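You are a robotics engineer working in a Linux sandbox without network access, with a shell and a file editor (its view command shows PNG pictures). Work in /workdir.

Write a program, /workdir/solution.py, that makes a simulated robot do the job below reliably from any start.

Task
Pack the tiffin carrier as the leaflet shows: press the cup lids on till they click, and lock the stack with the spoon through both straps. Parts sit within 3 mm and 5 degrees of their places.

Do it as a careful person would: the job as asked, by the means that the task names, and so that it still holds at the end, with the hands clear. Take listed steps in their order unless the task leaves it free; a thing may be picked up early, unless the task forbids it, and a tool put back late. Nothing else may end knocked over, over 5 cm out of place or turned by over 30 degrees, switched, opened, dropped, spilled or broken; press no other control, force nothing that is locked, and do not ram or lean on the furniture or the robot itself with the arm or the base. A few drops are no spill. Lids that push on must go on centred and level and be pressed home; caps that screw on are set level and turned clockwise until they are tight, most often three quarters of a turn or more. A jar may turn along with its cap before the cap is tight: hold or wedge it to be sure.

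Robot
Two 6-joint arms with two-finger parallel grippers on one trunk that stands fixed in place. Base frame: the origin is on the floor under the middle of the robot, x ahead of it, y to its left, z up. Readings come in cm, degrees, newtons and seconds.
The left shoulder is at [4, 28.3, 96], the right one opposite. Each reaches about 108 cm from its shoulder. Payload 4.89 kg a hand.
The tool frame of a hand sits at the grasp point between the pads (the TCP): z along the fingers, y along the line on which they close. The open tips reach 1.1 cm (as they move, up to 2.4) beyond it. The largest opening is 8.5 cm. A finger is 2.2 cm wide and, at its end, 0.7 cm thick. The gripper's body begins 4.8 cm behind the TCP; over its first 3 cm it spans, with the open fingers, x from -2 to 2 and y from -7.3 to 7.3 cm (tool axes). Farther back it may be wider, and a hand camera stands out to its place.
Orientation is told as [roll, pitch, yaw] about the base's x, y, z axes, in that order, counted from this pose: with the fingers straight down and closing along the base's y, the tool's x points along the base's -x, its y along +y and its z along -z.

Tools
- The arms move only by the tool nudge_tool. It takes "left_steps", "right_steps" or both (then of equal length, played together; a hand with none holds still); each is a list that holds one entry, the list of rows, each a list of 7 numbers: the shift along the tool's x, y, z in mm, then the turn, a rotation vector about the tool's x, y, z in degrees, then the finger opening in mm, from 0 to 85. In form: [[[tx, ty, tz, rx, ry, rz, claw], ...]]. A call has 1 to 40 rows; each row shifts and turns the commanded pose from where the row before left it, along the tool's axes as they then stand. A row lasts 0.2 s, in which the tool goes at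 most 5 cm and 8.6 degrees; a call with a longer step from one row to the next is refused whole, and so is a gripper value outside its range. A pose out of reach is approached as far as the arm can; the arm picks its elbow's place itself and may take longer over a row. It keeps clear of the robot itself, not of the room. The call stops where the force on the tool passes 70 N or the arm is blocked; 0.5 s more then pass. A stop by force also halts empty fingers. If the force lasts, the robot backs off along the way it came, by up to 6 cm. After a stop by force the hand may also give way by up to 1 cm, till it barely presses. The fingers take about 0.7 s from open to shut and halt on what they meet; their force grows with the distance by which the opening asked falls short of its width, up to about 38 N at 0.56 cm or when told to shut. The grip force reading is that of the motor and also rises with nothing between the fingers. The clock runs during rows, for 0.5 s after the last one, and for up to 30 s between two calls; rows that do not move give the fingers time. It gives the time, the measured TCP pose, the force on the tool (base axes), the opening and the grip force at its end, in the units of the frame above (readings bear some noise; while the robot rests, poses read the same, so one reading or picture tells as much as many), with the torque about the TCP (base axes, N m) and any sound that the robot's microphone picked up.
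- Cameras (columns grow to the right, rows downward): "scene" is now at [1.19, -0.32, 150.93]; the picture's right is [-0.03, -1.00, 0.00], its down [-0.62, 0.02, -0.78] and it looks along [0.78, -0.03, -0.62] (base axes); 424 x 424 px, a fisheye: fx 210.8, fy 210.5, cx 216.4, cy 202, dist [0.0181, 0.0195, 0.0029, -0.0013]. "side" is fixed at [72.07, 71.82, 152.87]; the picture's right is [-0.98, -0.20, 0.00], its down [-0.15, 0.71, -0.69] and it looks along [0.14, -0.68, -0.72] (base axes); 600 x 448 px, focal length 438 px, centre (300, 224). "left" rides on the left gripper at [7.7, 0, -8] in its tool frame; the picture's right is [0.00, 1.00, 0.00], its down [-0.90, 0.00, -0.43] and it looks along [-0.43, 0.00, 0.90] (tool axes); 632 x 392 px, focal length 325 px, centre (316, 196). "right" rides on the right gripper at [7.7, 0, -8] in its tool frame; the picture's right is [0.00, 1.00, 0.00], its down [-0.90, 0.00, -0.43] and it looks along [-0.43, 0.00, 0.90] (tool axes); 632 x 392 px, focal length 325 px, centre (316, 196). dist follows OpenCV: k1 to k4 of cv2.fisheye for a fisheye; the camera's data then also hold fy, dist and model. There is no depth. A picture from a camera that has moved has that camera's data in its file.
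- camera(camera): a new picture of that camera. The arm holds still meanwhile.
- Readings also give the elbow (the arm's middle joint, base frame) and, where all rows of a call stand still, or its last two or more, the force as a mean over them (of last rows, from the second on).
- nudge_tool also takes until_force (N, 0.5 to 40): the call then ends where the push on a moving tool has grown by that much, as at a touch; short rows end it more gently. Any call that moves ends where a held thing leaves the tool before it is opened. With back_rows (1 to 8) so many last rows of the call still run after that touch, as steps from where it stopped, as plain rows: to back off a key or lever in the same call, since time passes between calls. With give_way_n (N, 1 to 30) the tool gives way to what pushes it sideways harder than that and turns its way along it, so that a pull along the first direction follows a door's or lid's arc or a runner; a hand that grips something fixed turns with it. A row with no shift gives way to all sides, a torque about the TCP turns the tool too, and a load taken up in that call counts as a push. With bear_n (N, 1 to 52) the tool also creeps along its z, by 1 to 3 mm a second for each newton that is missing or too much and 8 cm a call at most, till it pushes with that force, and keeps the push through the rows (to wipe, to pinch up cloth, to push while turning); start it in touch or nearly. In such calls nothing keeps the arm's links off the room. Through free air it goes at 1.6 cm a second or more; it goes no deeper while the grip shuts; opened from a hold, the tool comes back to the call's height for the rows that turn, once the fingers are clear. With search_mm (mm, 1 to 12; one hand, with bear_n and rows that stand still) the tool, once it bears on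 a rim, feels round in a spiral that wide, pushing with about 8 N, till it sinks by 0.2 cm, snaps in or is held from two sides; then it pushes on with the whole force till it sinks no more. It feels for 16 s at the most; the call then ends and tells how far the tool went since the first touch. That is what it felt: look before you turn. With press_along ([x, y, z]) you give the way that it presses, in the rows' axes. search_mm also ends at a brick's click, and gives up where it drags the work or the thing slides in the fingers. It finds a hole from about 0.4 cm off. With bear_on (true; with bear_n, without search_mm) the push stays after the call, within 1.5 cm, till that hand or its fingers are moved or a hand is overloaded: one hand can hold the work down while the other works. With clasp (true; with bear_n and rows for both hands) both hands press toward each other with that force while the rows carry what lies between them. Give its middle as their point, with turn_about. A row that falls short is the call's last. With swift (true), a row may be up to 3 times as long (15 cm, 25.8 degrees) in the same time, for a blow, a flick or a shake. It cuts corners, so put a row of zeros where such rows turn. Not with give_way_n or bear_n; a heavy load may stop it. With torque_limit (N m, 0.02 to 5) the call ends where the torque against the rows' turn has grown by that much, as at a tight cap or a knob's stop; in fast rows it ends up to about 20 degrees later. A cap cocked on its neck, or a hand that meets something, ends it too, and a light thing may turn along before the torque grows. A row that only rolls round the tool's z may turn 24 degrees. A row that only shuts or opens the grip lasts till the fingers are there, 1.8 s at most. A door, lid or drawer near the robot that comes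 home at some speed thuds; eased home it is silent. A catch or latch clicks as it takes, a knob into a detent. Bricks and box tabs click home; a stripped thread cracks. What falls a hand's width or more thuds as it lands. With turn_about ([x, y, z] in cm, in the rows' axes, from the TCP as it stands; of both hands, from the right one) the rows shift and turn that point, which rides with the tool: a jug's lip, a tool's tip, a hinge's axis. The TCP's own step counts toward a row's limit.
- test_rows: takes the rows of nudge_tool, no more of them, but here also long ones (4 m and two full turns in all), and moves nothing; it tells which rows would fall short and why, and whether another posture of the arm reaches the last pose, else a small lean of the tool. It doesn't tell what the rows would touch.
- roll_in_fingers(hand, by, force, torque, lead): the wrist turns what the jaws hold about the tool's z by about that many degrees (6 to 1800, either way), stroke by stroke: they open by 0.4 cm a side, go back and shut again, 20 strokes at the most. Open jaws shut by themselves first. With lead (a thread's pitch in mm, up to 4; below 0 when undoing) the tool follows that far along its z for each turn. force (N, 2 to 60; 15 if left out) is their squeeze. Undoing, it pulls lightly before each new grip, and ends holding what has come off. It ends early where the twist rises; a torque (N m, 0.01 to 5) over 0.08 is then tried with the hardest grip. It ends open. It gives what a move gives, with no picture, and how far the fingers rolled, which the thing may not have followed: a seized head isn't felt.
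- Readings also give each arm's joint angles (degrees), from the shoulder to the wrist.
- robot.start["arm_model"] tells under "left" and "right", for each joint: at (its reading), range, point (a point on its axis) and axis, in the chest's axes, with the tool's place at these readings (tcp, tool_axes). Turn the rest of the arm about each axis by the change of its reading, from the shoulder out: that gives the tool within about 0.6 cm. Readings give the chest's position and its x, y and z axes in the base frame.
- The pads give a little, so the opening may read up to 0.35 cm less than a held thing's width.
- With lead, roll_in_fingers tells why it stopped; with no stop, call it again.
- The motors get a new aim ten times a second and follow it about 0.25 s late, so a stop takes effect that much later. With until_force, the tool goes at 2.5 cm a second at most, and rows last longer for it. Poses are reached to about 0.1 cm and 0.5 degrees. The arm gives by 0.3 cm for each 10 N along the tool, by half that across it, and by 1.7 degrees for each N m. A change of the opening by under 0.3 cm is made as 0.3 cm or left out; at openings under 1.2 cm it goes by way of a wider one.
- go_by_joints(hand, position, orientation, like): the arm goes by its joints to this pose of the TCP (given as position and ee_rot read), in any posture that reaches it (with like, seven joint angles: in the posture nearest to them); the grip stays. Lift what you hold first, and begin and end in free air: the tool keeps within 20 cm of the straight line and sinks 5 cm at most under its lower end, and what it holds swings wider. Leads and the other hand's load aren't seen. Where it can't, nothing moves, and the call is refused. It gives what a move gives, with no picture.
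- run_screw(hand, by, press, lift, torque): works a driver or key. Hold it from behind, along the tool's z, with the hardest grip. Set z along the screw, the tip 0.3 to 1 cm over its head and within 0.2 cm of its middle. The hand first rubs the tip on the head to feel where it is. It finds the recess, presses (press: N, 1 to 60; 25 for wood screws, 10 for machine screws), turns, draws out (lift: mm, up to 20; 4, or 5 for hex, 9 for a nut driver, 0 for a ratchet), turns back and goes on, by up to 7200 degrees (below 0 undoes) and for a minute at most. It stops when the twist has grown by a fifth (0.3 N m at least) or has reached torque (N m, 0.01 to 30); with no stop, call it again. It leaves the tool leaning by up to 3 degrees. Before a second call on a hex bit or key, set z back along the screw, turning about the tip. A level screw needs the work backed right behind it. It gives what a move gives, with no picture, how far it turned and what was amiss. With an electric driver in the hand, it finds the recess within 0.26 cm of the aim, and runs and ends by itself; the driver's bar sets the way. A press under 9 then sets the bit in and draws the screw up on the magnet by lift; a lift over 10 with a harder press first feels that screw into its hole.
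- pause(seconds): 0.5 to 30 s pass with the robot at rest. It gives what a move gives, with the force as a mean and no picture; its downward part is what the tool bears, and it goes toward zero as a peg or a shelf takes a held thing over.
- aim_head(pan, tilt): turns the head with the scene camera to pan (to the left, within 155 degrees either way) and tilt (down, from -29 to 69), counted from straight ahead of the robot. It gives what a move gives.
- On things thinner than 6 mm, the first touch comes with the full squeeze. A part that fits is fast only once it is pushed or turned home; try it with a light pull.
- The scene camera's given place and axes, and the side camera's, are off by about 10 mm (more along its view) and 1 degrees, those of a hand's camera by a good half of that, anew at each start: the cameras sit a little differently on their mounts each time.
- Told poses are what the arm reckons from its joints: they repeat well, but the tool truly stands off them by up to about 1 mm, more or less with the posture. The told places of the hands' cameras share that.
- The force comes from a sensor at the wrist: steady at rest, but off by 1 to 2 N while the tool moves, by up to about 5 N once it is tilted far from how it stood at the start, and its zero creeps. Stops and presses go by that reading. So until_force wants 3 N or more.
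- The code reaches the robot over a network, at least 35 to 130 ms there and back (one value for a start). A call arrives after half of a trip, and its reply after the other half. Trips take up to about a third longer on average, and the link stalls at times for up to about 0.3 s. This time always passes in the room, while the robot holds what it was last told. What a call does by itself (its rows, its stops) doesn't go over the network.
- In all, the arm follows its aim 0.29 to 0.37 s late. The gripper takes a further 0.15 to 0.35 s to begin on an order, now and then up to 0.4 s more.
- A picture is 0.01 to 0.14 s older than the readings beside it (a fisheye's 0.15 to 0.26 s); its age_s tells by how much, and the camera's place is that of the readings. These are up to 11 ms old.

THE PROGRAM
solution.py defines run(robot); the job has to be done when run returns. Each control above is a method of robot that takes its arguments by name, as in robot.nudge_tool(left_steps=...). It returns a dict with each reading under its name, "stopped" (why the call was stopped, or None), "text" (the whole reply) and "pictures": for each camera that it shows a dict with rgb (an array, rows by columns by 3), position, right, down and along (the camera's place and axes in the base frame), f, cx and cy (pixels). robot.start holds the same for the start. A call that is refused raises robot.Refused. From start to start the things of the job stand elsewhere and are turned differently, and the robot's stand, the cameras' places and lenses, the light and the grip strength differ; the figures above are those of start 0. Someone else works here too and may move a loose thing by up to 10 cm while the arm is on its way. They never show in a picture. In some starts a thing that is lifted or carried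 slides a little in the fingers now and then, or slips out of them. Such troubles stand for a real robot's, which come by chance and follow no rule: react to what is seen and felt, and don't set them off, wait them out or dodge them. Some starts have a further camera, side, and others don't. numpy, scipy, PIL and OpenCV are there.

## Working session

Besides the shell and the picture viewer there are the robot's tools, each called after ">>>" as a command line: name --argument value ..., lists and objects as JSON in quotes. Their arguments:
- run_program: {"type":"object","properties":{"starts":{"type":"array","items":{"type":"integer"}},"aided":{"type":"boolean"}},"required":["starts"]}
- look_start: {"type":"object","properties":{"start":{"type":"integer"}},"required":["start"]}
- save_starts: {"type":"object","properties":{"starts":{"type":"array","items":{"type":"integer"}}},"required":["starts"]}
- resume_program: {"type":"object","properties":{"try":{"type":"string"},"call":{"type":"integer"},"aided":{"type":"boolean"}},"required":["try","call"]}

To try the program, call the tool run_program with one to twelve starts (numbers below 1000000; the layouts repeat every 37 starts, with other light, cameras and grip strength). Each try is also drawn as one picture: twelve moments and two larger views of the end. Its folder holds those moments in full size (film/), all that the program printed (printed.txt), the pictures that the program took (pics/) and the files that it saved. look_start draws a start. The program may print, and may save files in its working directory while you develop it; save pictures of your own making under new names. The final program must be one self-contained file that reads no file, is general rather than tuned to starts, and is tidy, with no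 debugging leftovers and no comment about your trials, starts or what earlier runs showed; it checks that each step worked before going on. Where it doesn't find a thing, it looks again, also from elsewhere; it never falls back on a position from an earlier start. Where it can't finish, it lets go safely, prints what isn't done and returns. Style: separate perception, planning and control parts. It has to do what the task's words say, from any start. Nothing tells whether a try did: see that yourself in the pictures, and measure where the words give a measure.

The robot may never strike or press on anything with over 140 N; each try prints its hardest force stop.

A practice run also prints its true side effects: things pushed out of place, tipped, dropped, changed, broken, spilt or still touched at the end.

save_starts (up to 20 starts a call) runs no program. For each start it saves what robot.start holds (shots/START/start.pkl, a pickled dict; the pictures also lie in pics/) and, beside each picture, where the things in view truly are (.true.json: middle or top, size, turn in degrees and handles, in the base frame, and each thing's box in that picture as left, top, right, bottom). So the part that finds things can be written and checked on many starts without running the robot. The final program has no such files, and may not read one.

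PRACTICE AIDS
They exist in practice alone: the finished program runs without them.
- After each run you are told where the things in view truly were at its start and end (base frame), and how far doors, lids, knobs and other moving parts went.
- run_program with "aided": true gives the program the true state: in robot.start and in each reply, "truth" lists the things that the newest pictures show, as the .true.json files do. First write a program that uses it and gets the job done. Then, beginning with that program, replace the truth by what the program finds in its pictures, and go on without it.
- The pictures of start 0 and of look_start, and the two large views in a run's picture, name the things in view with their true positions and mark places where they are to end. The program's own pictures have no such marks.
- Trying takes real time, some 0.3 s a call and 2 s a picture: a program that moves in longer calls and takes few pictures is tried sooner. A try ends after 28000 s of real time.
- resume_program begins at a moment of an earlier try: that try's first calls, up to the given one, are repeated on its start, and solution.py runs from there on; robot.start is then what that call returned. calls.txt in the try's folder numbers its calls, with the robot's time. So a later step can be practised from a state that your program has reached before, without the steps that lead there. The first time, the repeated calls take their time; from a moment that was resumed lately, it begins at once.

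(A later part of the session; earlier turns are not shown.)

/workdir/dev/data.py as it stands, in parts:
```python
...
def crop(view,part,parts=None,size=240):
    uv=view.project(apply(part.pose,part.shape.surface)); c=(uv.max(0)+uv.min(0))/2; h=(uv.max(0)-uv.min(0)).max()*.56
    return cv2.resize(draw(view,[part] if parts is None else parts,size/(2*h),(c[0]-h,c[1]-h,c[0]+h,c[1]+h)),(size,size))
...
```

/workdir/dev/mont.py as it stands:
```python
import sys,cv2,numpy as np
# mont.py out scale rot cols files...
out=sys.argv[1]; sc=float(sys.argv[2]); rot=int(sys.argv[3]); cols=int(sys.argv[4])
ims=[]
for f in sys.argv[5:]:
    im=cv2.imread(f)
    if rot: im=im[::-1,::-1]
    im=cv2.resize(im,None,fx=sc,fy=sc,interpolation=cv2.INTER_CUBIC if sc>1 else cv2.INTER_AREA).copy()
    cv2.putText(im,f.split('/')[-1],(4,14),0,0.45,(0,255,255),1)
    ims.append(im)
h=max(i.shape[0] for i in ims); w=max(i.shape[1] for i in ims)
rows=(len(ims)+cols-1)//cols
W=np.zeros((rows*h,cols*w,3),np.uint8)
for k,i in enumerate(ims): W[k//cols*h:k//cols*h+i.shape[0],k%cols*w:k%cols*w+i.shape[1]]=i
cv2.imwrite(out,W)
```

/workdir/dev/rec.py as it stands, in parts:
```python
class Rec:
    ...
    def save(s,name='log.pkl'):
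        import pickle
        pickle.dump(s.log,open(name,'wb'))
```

View /tmp/m232a.png

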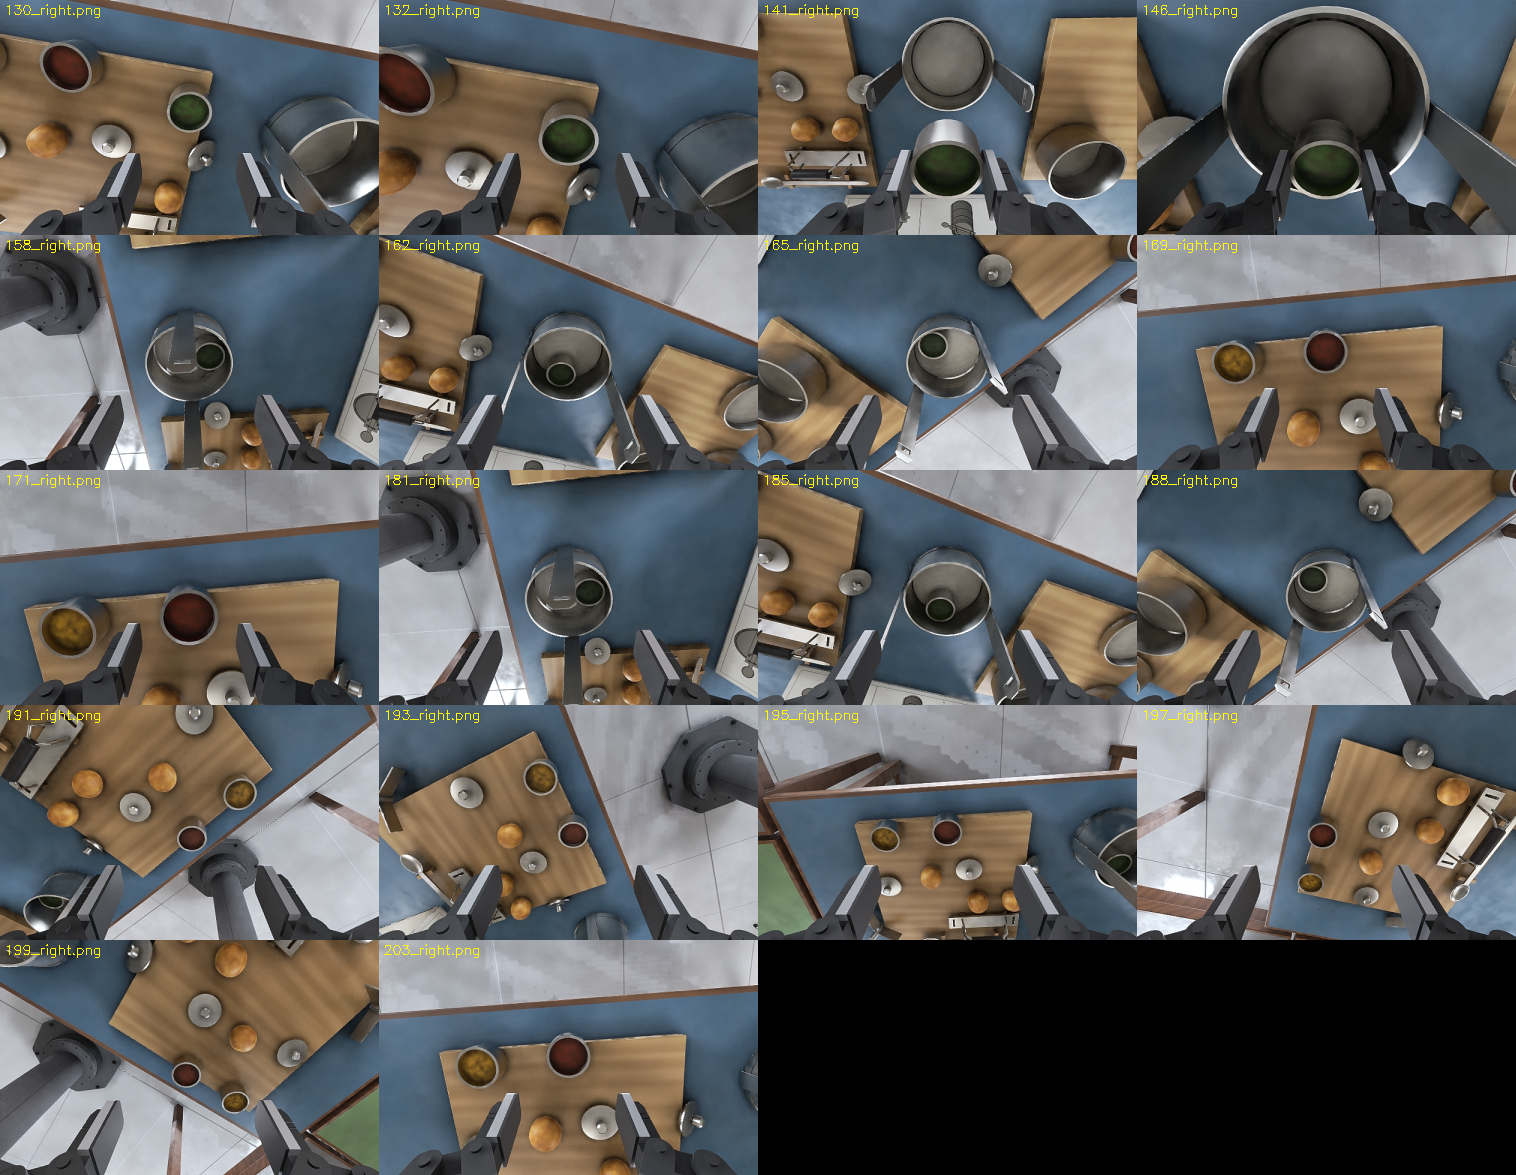

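```bash
cd /workdir; python3 dev/mont.py /tmp/m232b.png 0.6 0 4 $(ls runs/085_start232/pics/*.png | awk -F/ '{n=$NF+0; if (n>=205 && n<=263) print}' | head -28); sed -n 196,216p runs/085_start232/calls.txt; cat dev/t_214c.py
```

```text
196 446.9 s camera
197 450.0 s nudge_tool
198 450.2 s camera
199 453.3 s nudge_tool
200 453.5 s camera
201 456.6 s nudge_tool
202 456.7 s camera
203 459.8 s nudge_tool
204 459.9 s camera
205 463.9 s nudge_tool
206 464.0 s camera
207 467.1 s nudge_tool
208 467.3 s camera
209 470.3 s nudge_tool
210 470.5 s camera
211 473.6 s nudge_tool
212 473.7 s camera
213 476.7 s nudge_tool
214 476.9 s camera
215 480.5 s nudge_tool
216 480.6 s camera
exec(open('/workdir/dev/data2.py').read())
for f in ('p5_control','p6_job'): exec(compile(open(f'/workdir/src/{f}.py').read(),f,'exec'))
import json
R='/workdir/runs/082_start214/pics/'
def pic(n):
    p=json.load(open(R+n+'.json')); p['rgb']=cv2.imread(R+n+'.png')[:,:,::-1]; return p
class Fake: pass
rb=Fake(); rb.start={'pictures':{k:pic('000_'+k) for k in ('scene','left','right')}}
for s in ('left','right'): rb.start.update({s+'_ee_rot':[0,0,0],s+'_position':np.zeros(3),s+'_gripper_width':8.5,s+'_wrist_force':[0,0,0],s+'_grip_force':0})
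job=Job(rb); todo='005_right 007_right 010_right 012_right 015_right 017_right 021_right 023_right 031_left 033_left 036_left 038_left 041_left 043_left 047_left 049_left'.split()
def look_round(arm,target,distance,rolls):
    return [View(pic(todo.pop(0)),arm.lens,8.52) for _ in rolls]
job.look_round=look_round; job.survey(); sc=job.scene; job.busy=job.arms['right']
print([s.name for s in sc.missing()])
sc.loose=[p for p in sc.loose if p.shape in (BREAD_TIN,COVER,HANDLE,SPOON)]
sc.stack=Part(FRAME,level_pose([75.6,1.3,74],-90)); sc.done=[FOOTING]; sc.finish(STEPS[:9])
def state(j):
    sc=j.scene; P=lambda p:(p.shape.name,p.pose.tolist(),float(p.score),float(p.redness))
    return dict(boards=[b.pose.tolist() for b in sc.boards],loose=[P(p) for p in sc.loose],stack=sc.stack and sc.stack.pose.tolist(),packed={s.name:P(p) for s,p in sc.packed.items()},done=[s.name for s in sc.done],
        arms={k:(a.lens.correction.tolist(),a.lens.told_mount.tolist(),a.bias.tolist(),4.3 if k=='right' else 8.5) for k,a in j.arms.items()},ready=j.ready,busy=j.busy.side)
_fit=fit
def fit(part,views,freedom,*a,**k):
    r=_fit(part,views,freedom,*a,**k)
    if part.shape is DEEP_TIN: print('   tin',round(r.score,2),place_of(inverse(sc.seat_of(STEPS[8]))@r.pose),round(tilt_of(r.pose),1),round(misfit(r,sc.seat_of(STEPS[8])),2))
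    return r
for names,n in (('485_right 487_right 489_right',1),('564_right 566_right 568_right',2),('601_right 603_right 605_right',3),('638_right 640_right 643_right',4)):
    for st in STEPS[9:9+n]: sc.packed.setdefault(st,Part(st.shape,sc.seat_of(st)))
    if n==4: pickle.dump(state(job),open('/workdir/dev/state214.pkl','wb'))
    todo=names.split(); job.inspect()
    print(names,sc.stack.place,yaw_of(sc.stack.pose),{s.name:round(misfit(p,sc.seat_of(s)),2) for s,p in sc.packed.items()})
st=STEPS[8]
if st in sc.packed:
    tin=sc.packed[st]; twist=sum(twist_of(p,sc.seat_of(o)) for o,p in sc.packed.items()); target=level_pose(place_of(sc.seat_of(st)),yaw_of(tin.pose)-twist)
    t=time.time(); plan=plan_transfer(sc,job.ready,tin,target,turns=[0]); print(twist,plan and (plan.side,plan.merit,slant_of(plan.grasp),place_of(tin.pose@plan.grasp)-sc.stack.place),time.time()-t)
```

View /tmp/m232b.png

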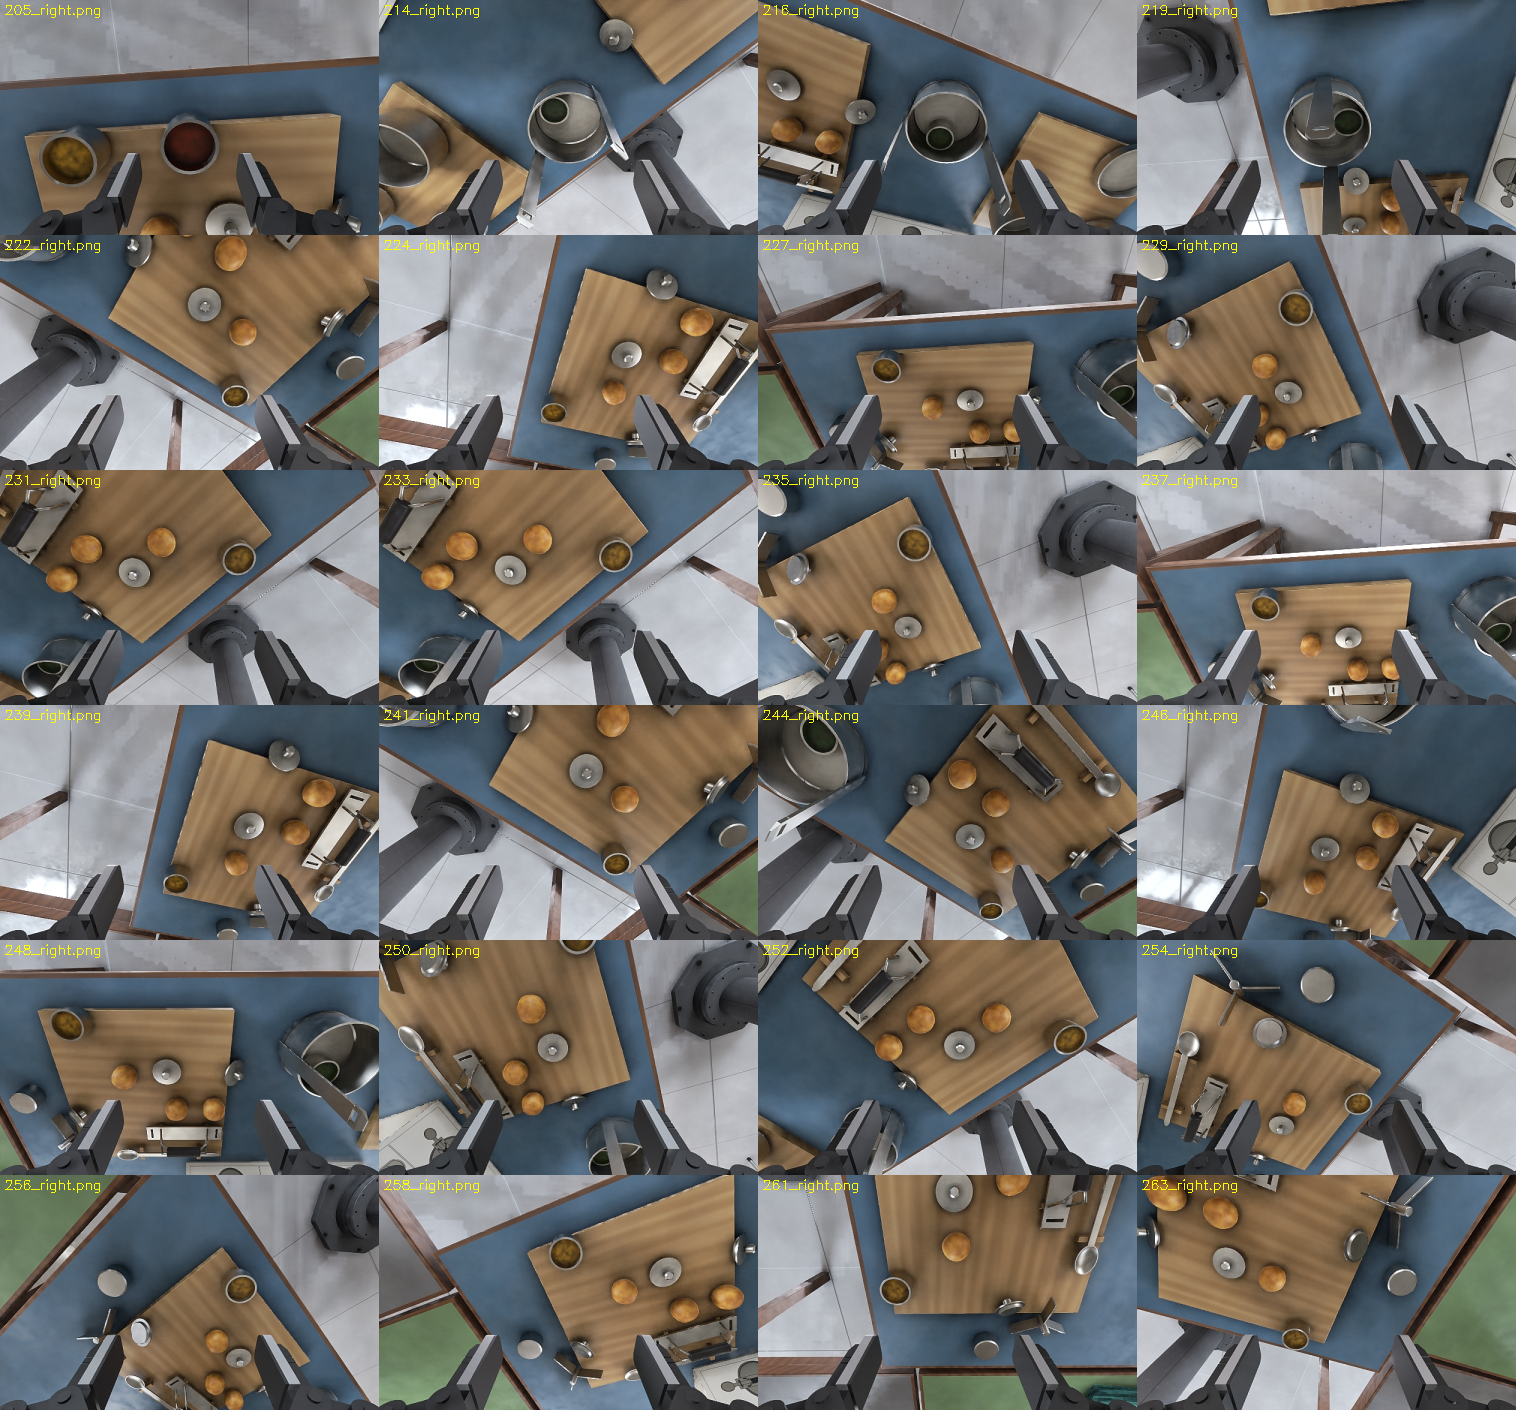

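```bash
cd /workdir; cat dev/chk.py; ls runs/085_start233 runs/085_start233/film; for s in 229 230 231 233 234 235 236 237 238 239 240; do echo "== $s"; cat runs/085_start$s/printed.txt; cmp solution.py runs/085_start$s/solution.py; done; python3 -c "
from PIL import Image
print(Image.open('runs/085_start233/film.png').size)"
```

```text
import numpy as np,sys
h=lambda a:np.array([np.cos(np.radians(a)),np.sin(np.radians(a))])
wr=lambda a,p:(a+p/2)%p-p/2
for l in sys.stdin:
    s,fr,tins,cups,dv,du,ha,sp=[np.array(x.split(),float) for x in l.split('|')]
    c,y=fr[:2],fr[2]; n=np.linalg.norm
    t=n(tins.reshape(-1,2)-c,axis=1).max()
    def ring(P,r,a0): return min((max(min(n(p-c-r*h(y+f+a0+120*k)) for k in range(3)) for p in P.reshape(-1,2)),f) for f in (0,180))
    cu,f=ring(cups,3.1,90); d,g=ring(du,3.3,30)
    print(int(s[0]),f'tins {t:.2f} cups {cu:.2f} dumpl {d:.2f} same side {f==g} divider {n(dv[:2]-1.35*h(dv[2]+90)-c):.2f}/{wr(dv[2]-y,60):.0f} handle {n(ha[:2]-c):.2f}/{wr(ha[2]-y,180):.0f} spoon {n(sp[:2]-c-2.25*h(sp[2])):.2f}/{wr(sp[2]-y,180):.0f}')
runs/085_start233:
calls.txt
film
film.png
pics
printed.txt
solution.py

runs/085_start233/film:
00_0s.png
01_64s.png
02_116s.png
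03_178s.png
04_291s.png
05_474s.png
06_735s.png
07_956s.png
08_1177s.png
09_1376s.png
10_1706s.png
11_2074s.png
== 229
The carrier is packed and locked.
== 230
Setback: the carrier isn't where it was.
The carrier is packed and locked.
== 231
Setback: the spoon slipped out of the fingers.
Setback: the spoon didn't go into the straps.
The carrier is packed and locked.
== 233
Setback: the dumpling slipped out of the fingers.
Setback: the dumpling had fallen over.
Setback: the dumpling had fallen over.
Setback: the dumpling had fallen over.
Setback: the dumpling had fallen over.
The carrier is packed and locked.
== 234
Setback: the cup slipped out of the fingers.
The carrier is packed and locked.
== 235
The carrier is packed and locked.
== 236
Setback: the deep tin isn't where it was.
The carrier is packed and locked.
== 237
Setback: the frame slipped out of the fingers.
Setback: the cup isn't where it was.
Setback: the dumpling slipped out of the fingers.
Setback: the dumpling had fallen over.
The carrier is packed and locked.
== 238
The carrier is packed and locked.
== 239
The carrier is packed and locked.
== 240
Setback: there is no clear way.
The carrier is packed and locked.
(1280, 1000)
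```

View /workdir/runs/085_start233/film.png

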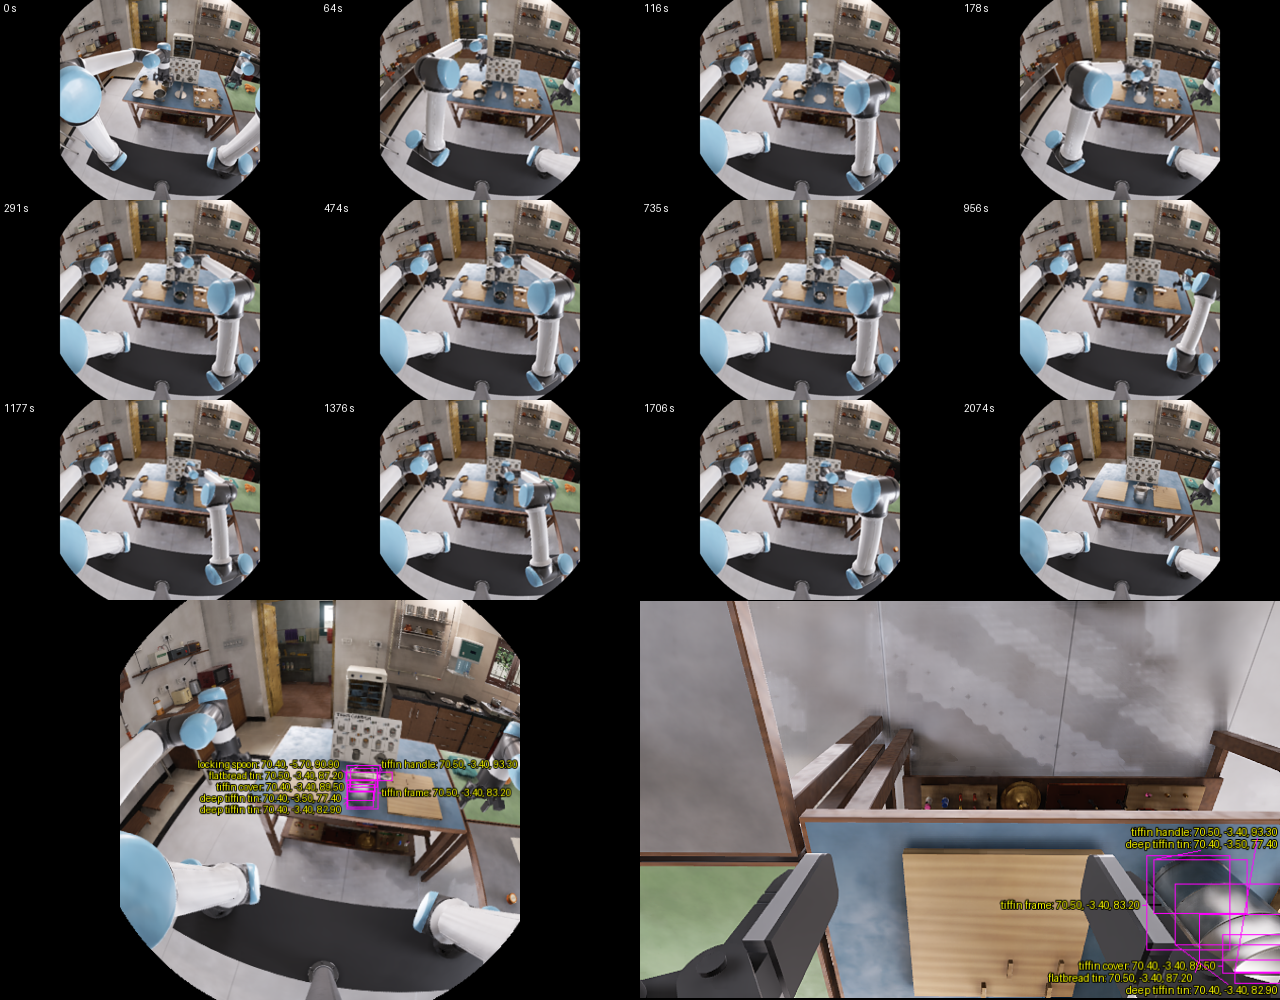

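```bash
cd /workdir; python3 - <<'E'
from PIL import Image
S=[229,230,231,234,235,236,237,238,239,240]
W=Image.new('RGB',(2*800,5*300))
for k,s in enumerate(S):
    im=Image.open(f'runs/085_start{s}/film.png').crop((110,690,530,850)).resize((800,300),Image.LANCZOS)
    from PIL import ImageDraw
    ImageDraw.Draw(im).text((4,4),str(s),fill=(255,0,0))
    W.paste(im,(k%2*800,k//2*300))
W.save('/tmp/ends.png')
E
grep -n "FALLEN\|RIGHTING\|LYING_CUP\|LYING_\|ROLLED" src/*.py
```

```text
src/p2_models.py:253:LYING_CUP = fallen("lying cup", CUP, 90, CUP_EDGES, period=360)
src/p2_models.py:261:LYING_HANDLE = fallen("lying handle", HANDLE, 94, HANDLE_EDGES, yaw=90, period=360, rests=HANDLE.rests)
src/p2_models.py:262:FALLEN = [LYING_CUP, UPTURNED_CUP, UPTURNED_LID, LYING_HANDLE]
src/p2_models.py:265:ROLLED = {tilt: dumpling_shape("rolled dumpling", 1.95, kind=DUMPLING) for tilt in (38, 74, 104, 141)}
src/p3_perception.py:152:    roll = 0.01 if shape in (THREADED_SPOON, LYING_CUP) else tilt
src/p3_perception.py:223:    rolls = [(0, 0), *itertools.product(ROLLED, range(0, 360, 5))]
src/p3_perception.py:438:    ways_round = [part.pose @ turned(UP, yaw) for yaw in ((0, 180) if shape is LYING_CUP else (0,))]
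src/p3_perception.py:461:        for shape in [*dict.fromkeys(missing), *(shape for shape in FALLEN if thorough and shape.kind in missing)]:
src/p4_planning.py:85:    LYING_CUP: Grip((0.5, 0, 2.35), 4.7, 6.4, 5.8, either_way(0, 35, 45, 55), yaws=(0, 180), spins=(0,), depth=1),
src/p4_planning.py:88:    **dict.fromkeys(ROLLED.values(), Grip((0, 0, 1.7), 3.7, 5.8, 4.6, either_way(0, 19, 37, 52, 64), yaws=(0, 180),
src/p4_planning.py:90:    LYING_HANDLE: Grip((2.0, 0, 1.4), 1.6, 2.8, 3.4, (0,), either_way(0, 12, 24), (90, 270), (0,), depth=0.5),
src/p4_planning.py:93:RIGHTING = {LYING_CUP: [-90], UPTURNED_CUP: either_way(90), UPTURNED_LID: [140, -140, 120, -120, 108, -108],
src/p4_planning.py:94:            LYING_HANDLE: [-92, -80, -68],
src/p4_planning.py:95:            **{shape: [rest - tilt for rest in (0, *ROLLED) if rest < tilt] for tilt, shape in ROLLED.items()}}
src/p4_planning.py:198:                for other in self.loose if other is not part and other.shape not in RIGHTING}
src/p4_planning.py:399:    if shape is LYING_HANDLE:  # one finger reaches through it
src/p4_planning.py:504:        for swing in RIGHTING[part.shape]:
src/p6_job.py:228:        dumpling.shape, dumpling.pose = ROLLED.get(tilt, DUMPLING), level_pose(dumpling.place, way)
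src/p6_job.py:242:            if part.shape in RIGHTING:
src/p6_job.py:388:            if part.shape not in (SPOON, *FALLEN) and not scene.adopt(part):
```

View /tmp/ends.png

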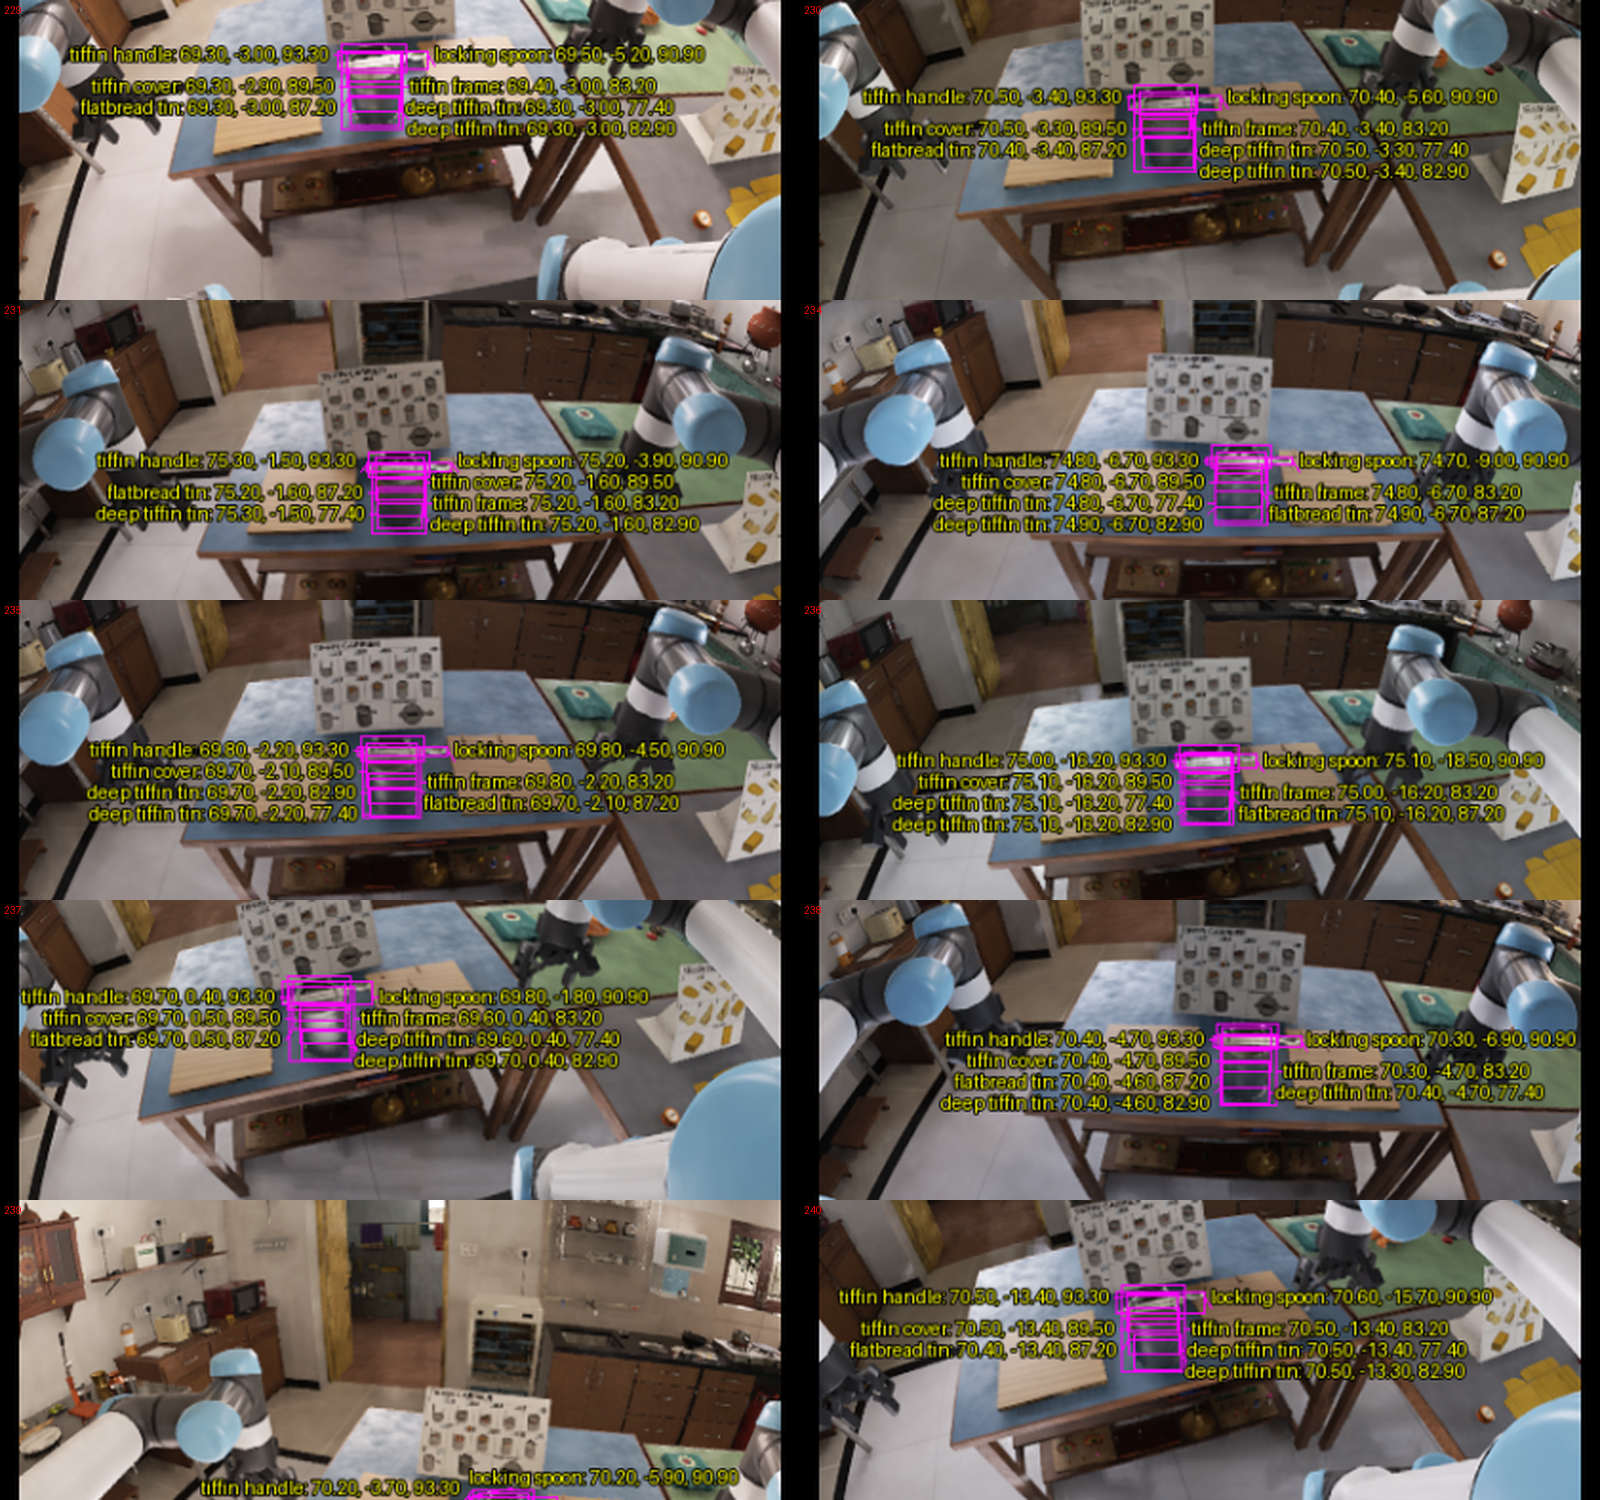

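```bash
cd /workdir; cat src/p2*.py
```

```text
# ======================================================================================
# Models: the parts and the robot
# ======================================================================================

TABLE_HEIGHT = 74.0
BOARD_SIZE, BOARD_THICKNESS, BOARD_SPACING = 31.0, 1.6, 61.0
BOWL, TIP = 8.55, -10.75  # along the spoon: the middle of its bowl, and the end of its stem
SKIN = 0.04  # solids are this much smaller when they hide things, so that their own edges show


@dataclass
class Ring:
    """A solid of revolution between two radii and two heights."""
    inner: float
    outer: float
    low: float
    high: float
    frame: np.ndarray = field(default_factory=pose)

    def hides(self, eye, points):
        start = apply(inverse(self.frame), eye)
        ray = (points - eye) @ self.frame[:3, :3]
        ends = (np.array([[self.low + SKIN], [self.high - SKIN]]) - start[2]) / (ray[:, 2] + 1e-9)
        enter, leave = np.maximum(ends.min(0), 0), np.minimum(ends.max(0), 1)
        nearest = np.clip(-(ray[:, :2] @ start[:2]) / (norm(ray[:, :2]) ** 2 + 1e-9), enter, leave)
        radius = norm(start[:2] + np.array([nearest, enter, leave])[..., None] * ray[:, :2])
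        outside_bore = radius[1:].max(0) > self.inner + SKIN
        return (enter < leave) & (radius[0] < self.outer - SKIN) & outside_bore

    def surface(self):
        rims = [(self.outer, z) for z in steps(self.low, self.high, 0.7)]
        rims += [(r, self.high) for r in steps(self.inner, self.outer, 0.7)[:-1]]
        circles = [r * heading(steps(0, 360, 25 / max(r, 0.3))) + z * UP for r, z in rims]
        return apply(self.frame, np.vstack(circles))

    def distance(self, points):
        local = apply(inverse(self.frame), points)
        radius, height = norm(local[:, :2]), local[:, 2]
        sideways = np.maximum(radius - self.outer, (self.inner or -np.inf) - radius)
        return signed_length(np.column_stack([sideways, np.maximum(self.low - height, height - self.high)]))


@dataclass
class Box:
    low: tuple
    high: tuple
    frame: np.ndarray = field(default_factory=pose)

    def hides(self, eye, points):
        start = apply(inverse(self.frame), eye)
        ray = (points - eye) @ self.frame[:3, :3]
        ends = (np.add([[self.low], [self.high]], [[[SKIN]], [[-SKIN]]]) - start) / (ray + 1e-9)
        return np.maximum(ends.min(0).max(1), 0) < np.minimum(ends.max(0).min(1), 1)

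    def surface(self):
        points = grid(*(steps(a, b, 0.7) for a, b in zip(self.low, self.high)))
        return apply(self.frame, points.reshape(-1, 3))

    def distance(self, points):
        local = apply(inverse(self.frame), points)
        return signed_length(np.maximum(self.low - local, local - self.high))


def signed_length(excess):
    """Distance from a box, given how far beyond its faces a point is; below 0 inside."""
    return norm(np.maximum(excess, 0)) + np.minimum(excess.max(-1), 0)


def steps(first, last, longest):
    return np.linspace(first, last, int(np.ceil(abs(last - first) / longest - 1e-9)) + 1)


# An edge is an array of samples: a point, the edge's direction there, and a radius. Where the
# radius isn't zero, the edge is the outline of a round body with the point on its axis.

def edge(points, directions, radius=0.0):
    directions = np.broadcast_to(unit(directions), points.shape)
    return np.column_stack([points, directions, np.full(len(points), radius)])


def circle(radius, height, count=None):
    count = count or int(16 + 7 * radius)
    angles = np.arange(count) * 360 / count
    return edge(radius * heading(angles) + height * UP, heading(angles + 90))


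def line(start, end, spacing=0.5, radius=0.0):
    start, run = np.array(start, float), np.subtract(end, start)
    count = max(1, round(norm(run) / spacing))
    return edge(start + np.outer((np.arange(count) + 0.5) / count, run), run, radius)


def polyline(corners, spacing=0.5):
    return np.vstack([line(a, b, spacing) for a, b in zip(corners, corners[1:])])


def rectangle(x0, x1, y0, y1, z, spacing=0.5):
    return polyline([(x0, y0, z), (x1, y0, z), (x1, y1, z), (x0, y1, z), (x0, y0, z)], spacing)


def outline(start, end, radius, spacing=0.5):
    return np.vstack([line(start, end, spacing, radius), line(end, start, spacing, radius)])


def bead(radius, height, thickness):
    """Both outlines of a rolled rim."""
    core = circle(radius, height)
    return np.vstack([edge(core[:, :3], sign * core[:, 3:6], thickness) for sign in (-1, 1)])


def moved(T, samples):
    return np.column_stack([apply(T, samples[:, :3]), samples[:, 3:6] @ T[:3, :3].T, samples[:, 6]])


class Shape:
    """A kind of part. Its origin lies under its middle, level with its foot."""

    def __init__(self, name, edges, solids, period=0, leans=(), hangs=(), rests=(0, BOARD_THICKNESS),
                 patch=None, food=False, doubts=(), least_score=0.35, kind=None):
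        self.name, self.edges, self.solids = name, np.vstack(edges), solids
        self.kind = kind or self  # the upright shape, if this is one that has fallen over
        self.period = period  # turn about z after which it looks the same; 0 if it is round
        self.leans = leans  # tilts at which it rests when it hangs over a board's edge
        self.hangs = hangs  # tilts about its x at which it rests in a tin when it is caught on the rim
        self.rests = rests  # heights over the table at which it may lie level
        self.patch, self.food = patch, food  # a circle on its top, and whether that shows food or steel
        self.doubts = doubts  # moves that hardly change how it looks from afar
        self.least_score = least_score  # that a find must have to be believed
        self.surface = np.vstack([solid.surface() for solid in solids])
        self.height = self.surface[:, 2].max()
        self.radius = norm(self.surface[:, :2]).max()
        self.size = np.hypot(self.radius, self.height / 2)


def tin_shape(name, height, floor):
    """An open tin with a rounded rim; floor is the radius and height of what is seen inside it."""
    edges = [bead(5.96, height - 0.14, 0.15), circle(*floor), circle(6.08, 0.5),
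             outline(0.5 * UP, (height - 0.3) * UP, 6.08)]
    solids = [Ring(5.8, 6.1, 0.5, height - 0.14), Ring(5.9, 6.02, 0.5, height), Ring(0, 5.8, 0, floor[1])]
    return Shape(name, edges, solids, leans=[15], patch=circle(3, floor[1]), food=floor[1] > 1, least_score=0.45)


def cup_shape():
    edges = [circle(2.35, 3), circle(2.04, 3), circle(2.35, 0), outline(0 * UP, 3 * UP, 2.35)]
    return Shape("cup", edges, [Ring(2.04, 2.35, 0, 3), Ring(0, 2.04, 0, 1.8)], leans=[25, 38],
                 patch=circle(0.8, 1.9), food=True, least_score=0.42)


def lid_shape():
    edges = [circle(2.46, 0.7), circle(0.48, 2.2, 12),
             outline(1.0 * UP, 2.0 * UP, 0.7, 0.3), circle(0.7, 1.95, 12)]
    solids = [Ring(0, 1.9, 0, 0.5), Ring(0, 2.45, 0.5, 0.72), Ring(0, 0.7, 0.72, 1.97),
              Ring(0, 0.5, 1.9, 2.2)]
    return Shape("lid", edges, solids, leans=[25, 38, 51], patch=circle(1.7, 0.75), least_score=0.39)


def divider_shape():
    edges, solids = [circle(0.6, 3.6, 12), outline(2 * UP, 3.6 * UP, 0.63, 0.4)], [Ring(0, 0.63, 0, 3.6)]
    for angle, y in itertools.product((90, 210, 330), (-0.12, 0.12)):
        side = polyline([(0.7, y, 2), (5.65, y, 2), (5.65, y, 0), (0.7, y, 0)])
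        edges.append(moved(turned(UP, angle), side))
    solids += [Box((0, -0.12, 0), (5.65, 0.12, 2), turned(UP, angle)) for angle in (90, 210, 330)]
    return Shape("divider", edges, solids, period=120, leans=[20], hangs=[-50, -40, 40, 50], least_score=0.4)


def dumpling_shape(name, middle, **options):
    """A ball with its middle at this height."""
    edges = [edge(np.tile(middle * UP, (40, 1)), heading(np.arange(40) * 9.0), 2.0)]
    solids = [Ring(0, radius, middle - half, middle + half)
              for radius, half in ((0.7, 1.8), (1.5, 1.15), (1.85, 0.5))]
    return Shape(name, edges, solids, patch=circle(0.7, middle + 1.2), food=True, **options)


def frame_shape():
    edges = [circle(6.27, 0.95), circle(5.82, 0.95), circle(6.25, 0)]
    solids = [Ring(0, 6.25, 0, 0.4), Ring(5.82, 6.25, 0, 0.95)]
    for sign in (-1, 1):
        for x in (6.25 * sign, 6.55 * sign):
            edges.append(polyline([(x, -1, 1), (x, -1, 17.9), (x, -0.55, 18.5), (x, 0.55, 18.5),
                                   (x, 1, 17.9), (x, 1, 1)], 0.7))
        solids.append(Box((6.4 * sign - 0.15, -1, 0), (6.4 * sign + 0.15, 1, 18.5)))
    return Shape("frame", edges, solids, period=180, rests=[0],
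                 doubts=[turned(UP, angle) for angle in range(0, 180, 4)], least_score=0.42)


def handle_shape():
    along_x = pose([0, 0, 4.7]) @ turned(Y, 90)
    edges = [rectangle(-7.4, 7.4, -1.7, 1.7, 0.3), outline((-3, 0, 4.7), (3, 0, 4.7), 0.8),
             *(rectangle(x - 0.22, x + 0.22, -1.15, 1.15, 0.3) for x in (-6.4, 6.4))]
    solids = [Box((-7.4, -1.7, 0), (7.4, 1.7, 0.3)), Ring(0, 0.8, -3, 3, along_x)]
    return Shape("handle", edges, solids, period=180, rests=(0, 1.6, 2.4), least_score=0.5)


def spoon_shape(name, least_score):
    angles = np.linspace(-150, 150, 24)
    rims = [edge(heading(angles) * half_axes + [BOWL, 0, 0.3], heading(angles + 90) * half_axes)
            for half_axes in ([2.2, 1.6, 0], [2.085, 1.485, 0])]
    stem = polyline([(6.4, -0.5, 0.3), (-9.55, -0.5, 0.3), (TIP, -0.15, 0.3), (TIP, 0.15, 0.3),
                     (-9.55, 0.5, 0.3), (6.4, 0.5, 0.3)])
    solids = [Box((TIP, -0.5, 0), (6.4, 0.5, 0.3)), Ring(0, 1.6, 0, 0.3, pose(BOWL * X))]
    return Shape(name, [stem, *rims], solids, period=360, rests=(0.3, 1.9, 2.8), least_score=least_score,
                 doubts=[level_pose(shift * X, yaw) for shift in steps(-6, 6, 0.5) for yaw in (0, 180)])


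def board_shape(depth, width):
    x, y = depth / 2, width / 2
    board = Shape("board", [rectangle(-x, x, -y, y, BOARD_THICKNESS, 1.0)],
                  [Box((-x, -y, 1.5), (x, y, BOARD_THICKNESS))], period=180, rests=[0], least_score=0.25)
    board.surface = np.vstack([rectangle(-x, x, -y, y, z, 0.7)[:, :3] for z in (0, BOARD_THICKNESS)])
    return board


def leaflet_shape():
    """A wall just in front of the leaflet, which leans back from behind the boards."""
    lean = turned(Y, 28)
    leaflet = Shape("leaflet", [np.zeros((0, 7))], [Box((0, -30, 0), (0.3, 30, 33), lean)])
    leaflet.surface = apply(lean, grid([0.0], steps(-30, 30, 1.5), steps(0, 33, 1.5)).reshape(-1, 3))
    return leaflet


def joined(name, base, top, seat, **options):
    """The shape of base with top fixed to it at the pose seat."""
    solids = [replace(solid, frame=seat @ solid.frame) for solid in top.solids]
    return Shape(name, [base.edges, moved(seat, top.edges)], [*base.solids, *solids], **options)


def resting(shape, T):
    """T, shifted so that the shape stands centred on the origin with its lowest point there."""
    points = apply(T, shape.surface)
    low, high = points.min(0), points.max(0)
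    return shifted(T, -np.append((low + high)[:2] / 2, low[2]))


def fallen(name, kind, tilt, edges, yaw=0, least_score=0.45, **options):
    """The shape of a part that has tipped over about y by this angle, and then shows these edges."""
    T = resting(kind, turned(Y, tilt) @ turned(UP, yaw))
    solids = [replace(solid, frame=T @ solid.frame) for solid in kind.solids]
    return Shape(name, [moved(T, np.vstack(edges))], solids, kind=kind, least_score=least_score, **options)


FRAME, CUP, LID, DIVIDER = frame_shape(), cup_shape(), lid_shape(), divider_shape()
DUMPLING, HANDLE = dumpling_shape("dumpling", 1.8), handle_shape()
SPOON, THREADED_SPOON = spoon_shape("spoon", 0.58), spoon_shape("threaded spoon", 0.45)
DEEP_TIN = tin_shape("deep tin", 6.0, (5.7, 0.45))
BREAD_TIN = tin_shape("flatbread tin", 3.6, (5.56, 1.1))
COVER = tin_shape("cover", 2.0, (5.7, 0.45))
LID_SEAT = pose(2.55 * UP)
CLOSED_CUP = joined("closed cup", CUP, LID, LID_SEAT)
CUP_EDGES = [circle(2.35, 3), circle(2.04, 3), circle(2.04, 1.8), circle(2.35, 0.2), circle(2.15, 0),
             outline(0.2 * UP, 3 * UP, 2.35)]
LYING_CUP = fallen("lying cup", CUP, 90, CUP_EDGES, period=360)
UPTURNED_CUP = fallen("upturned cup", CUP, 180, CUP_EDGES, leans=[25], patch=circle(0.8, 3.1))
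UPTURNED_LID = fallen("upturned lid", LID, 180, [circle(2.46, 0.5), circle(1.8, 0), LID.edges],
                      leans=[20, 37, 55], patch=circle(1.0, 2.3), least_score=0.53)
HANDLE_EDGES = [
    *(polyline([(-7.4, -1.7, z), (-7.4, 1.7, z), (7.4, 1.7, z), (7.4, -1.7, z)]) for z in (-0.05, 0.42)),
    *(outline((4.55 * x, 1.32 * y, 0.5), (4.07 * x, 1.16 * y, 4.0), 0.18) for x in (-1, 1) for y in (-1, 1)),
    outline((-3, 0, 4.7), (3, 0, 4.7), 0.75)]
LYING_HANDLE = fallen("lying handle", HANDLE, 94, HANDLE_EDGES, yaw=90, period=360, rests=HANDLE.rests)
FALLEN = [LYING_CUP, UPTURNED_CUP, UPTURNED_LID, LYING_HANDLE]
# A dumpling that has rolled rests at one of these tilts, which only shows in its outline from close by:
# that lies this far from its middle, at each 15 degrees from its flat bottom to its top.
ROLLED = {tilt: dumpling_shape("rolled dumpling", 1.95, kind=DUMPLING) for tilt in (38, 74, 104, 141)}
DUMPLING_PROFILE = [1.9, 2.05, 2.1, 2.11, 2.09, 2.04, 2.0, 1.98, 2.0, 2.0, 1.99, 1.95, 1.9]
BOARDS, LEAFLET = (board_shape(32.4, 30), board_shape(30, 30)), leaflet_shape()


@dataclass(eq=False)
class Part:
    shape: Shape
    pose: np.ndarray
    score: float = 0.0  # how well the pictures bore this pose out, from 0 to 1
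    redness: float = 0.0  # of a cup's relish
    examined: bool = False  # whether a dumpling has been seen from close by

    @property
    def place(self):
        return place_of(self.pose)

    @property
    def middle(self):
        return apply(self.pose, self.shape.height / 2 * UP)

    @property
    def surface(self):
        return apply(self.pose, self.shape.surface)

    def hides(self, eye, points):
        back = inverse(self.pose)
        eye, points = apply(back, eye), apply(back, points)
        return np.any([solid.hides(eye, points) for solid in self.shape.solids], axis=0)


# The robot. MOUNT is the pose of a hand's camera in the tool frame.

ARM_BASE = {"left": np.array([6.0, 42.0, 96.0]), "right": np.array([6.0, -42.0, 96.0])}
MOUNT = pose([7.7, 0, -8]) @ turned(Y, -25.486) @ turned(UP, 90)
WIDE_OPEN = 8.5
SHORTEST_REACH, LONGEST_REACH, WIDEST_ROLL, WRIST_RADIUS = 24.0, 79.3, 168, 7.0


def fingertip(width):
    """How far the fingertips reach beyond the TCP at this opening."""
    return np.sqrt(5.75 ** 2 - (width / 2 - 0.57) ** 2) - 3.3


def finger_ends(width):
    """Points just inside the ends of both fingers."""
    middle = width / 2 + 0.36
    return grid(steps(-0.9, 0.9, 0.45), [-middle, middle], [fingertip(width) - 0.15]).reshape(-1, 3)


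def finger_boxes(width):
    """Boxes round the finger on the +y side: half its size in x, then its span in y and z."""
    inner, tip, share = width / 2, fingertip(width), width / WIDE_OPEN
    knee_y, knee_z = 6.3 + share, -6.35 - 2.4 * share
    boxes = [(half, inner, inner + thickness, tip - far, tip - near) for half, thickness, near, far in (
        (1.1, 0.73, 0, 3.8), (0.7, 1.28, 0.65, 4.6), (1.25, 1.05, 3.82, 5.8), (1.25, 1.33, 4.1, 5.8),
        (1.2, 2.85, 4.4, 5.8), (1.2, 3.1, 4.7, 5.8))]
    boxes += [(1.6, 0, max(inner + 0.9, 1.6), -8.5, tip - 5.7), (1.95, 0, max(inner, 2.0), -8.5, -5.2)]
    for k in range(3):
        boxes.append((1.25 + 0.05 * k, 0, np.interp(k + 1, (0, 3), (inner + 3.1, knee_y)),
                      knee_z - 1.2, np.interp(k, (0, 3), (tip - 4.9, knee_z + 0.9))))
    return [((-x, y0, z0), (x, y1, z1)) for x, y0, y1, z0, z1 in boxes]


@functools.cache
def hand_boxes(width):
    """Low and high corners of boxes round the +y half of the hand, with its camera and wrist."""
    body = [((-3, 0, -10), (3, 3.8, -5.2)), ((-3.8, 0, -22), (3.8, 2.2, -9)),
            ((-2.2, 0, -22), (2.2, 3.8, -9)), ((-3.1, 0, -22), (3.1, 3.1, -9)),
            ((6.6, 0, -12), (9.5, 1.5, -8.8)), ((3, 0, -13.2), (7, 1, -10.5)),
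            ((-5.5, 0, -12.5), (-3, 1.65, -8.6))]
    return np.moveaxis(np.array(finger_boxes(width) + body, float), 1, 0)


@functools.cache
def hand_corners(width):
    half = np.vstack([grid(*zip(low, high)).reshape(-1, 3) for low, high in zip(*hand_boxes(width))])
    return np.vstack([half, half * [1, -1, 1]])


@dataclass
class Posture:
    reach: float  # from the shoulder to the forearm's end
    roll: float  # of the last joint
    swing: float  # of the first joint
    wrist: np.ndarray  # middles of balls that enclose the wrist and the forearm's end

    @property
    def strain(self):
        """By how much the arm is beyond its limits; below zero while it is within them."""
        return max(SHORTEST_REACH - self.reach, self.reach - LONGEST_REACH, abs(self.roll) - WIDEST_ROLL)


def posture(side, tool):
    """How the arm stands, elbow up, with its tool at this pose."""
    offset = 13.4 if side == "right" else -13.4
    wrist = place_of(tool) - 24.2 * tool[:3, 2]
    outward = wrist - ARM_BASE[side]
    swing = bearing(outward) - np.degrees(np.arcsin(np.clip(offset / norm(outward[:2]), -1, 1)))
    across = heading(swing + 90)
    link = unit(np.cross(tool[:3, 2], across))
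    forearm_end = wrist - 10 * link - offset * across
    roll = np.degrees(np.arctan2(tool[:3, 1] @ link, -tool[:3, 0] @ link))
    balls = np.array([wrist, wrist - 10 * link, forearm_end])
    return Posture(norm(forearm_end - ARM_BASE[side]), roll, swing, balls)


def pad_edges(width):
    """The edges of the pads that the hand's camera sees, and a step to the bright side of each."""
    face, tip = width / 2, fingertip(width)
    near, far, root = face + 0.15, face + 0.68, tip - 3.79
    edges = [(line((1.1, near, root), (1.1, near, tip - 0.5), 0.2), Y),
             (line((1.1, far, root), (1.1, far, tip - 1.3), 0.2), -Y),
             (line((1.1, near + 0.1, root), (1.1, far - 0.1, root), 0.04), UP),
             (line((-1.1, face, root), (-1.1, face, tip - 0.5), 0.2), -X),
             (line((-0.6, face, tip), (0.6, face, tip), 0.08), UP)]
    samples = np.vstack([samples for samples, _ in edges])
    brighter = np.vstack([np.tile(0.1 * way, (len(samples), 1)) for samples, way in edges])
    mirror = np.diag([1.0, -1.0, 1.0, 1.0])
    return np.vstack([samples, moved(mirror, samples)]), np.vstack([brighter, apply(mirror, brighter)])
```

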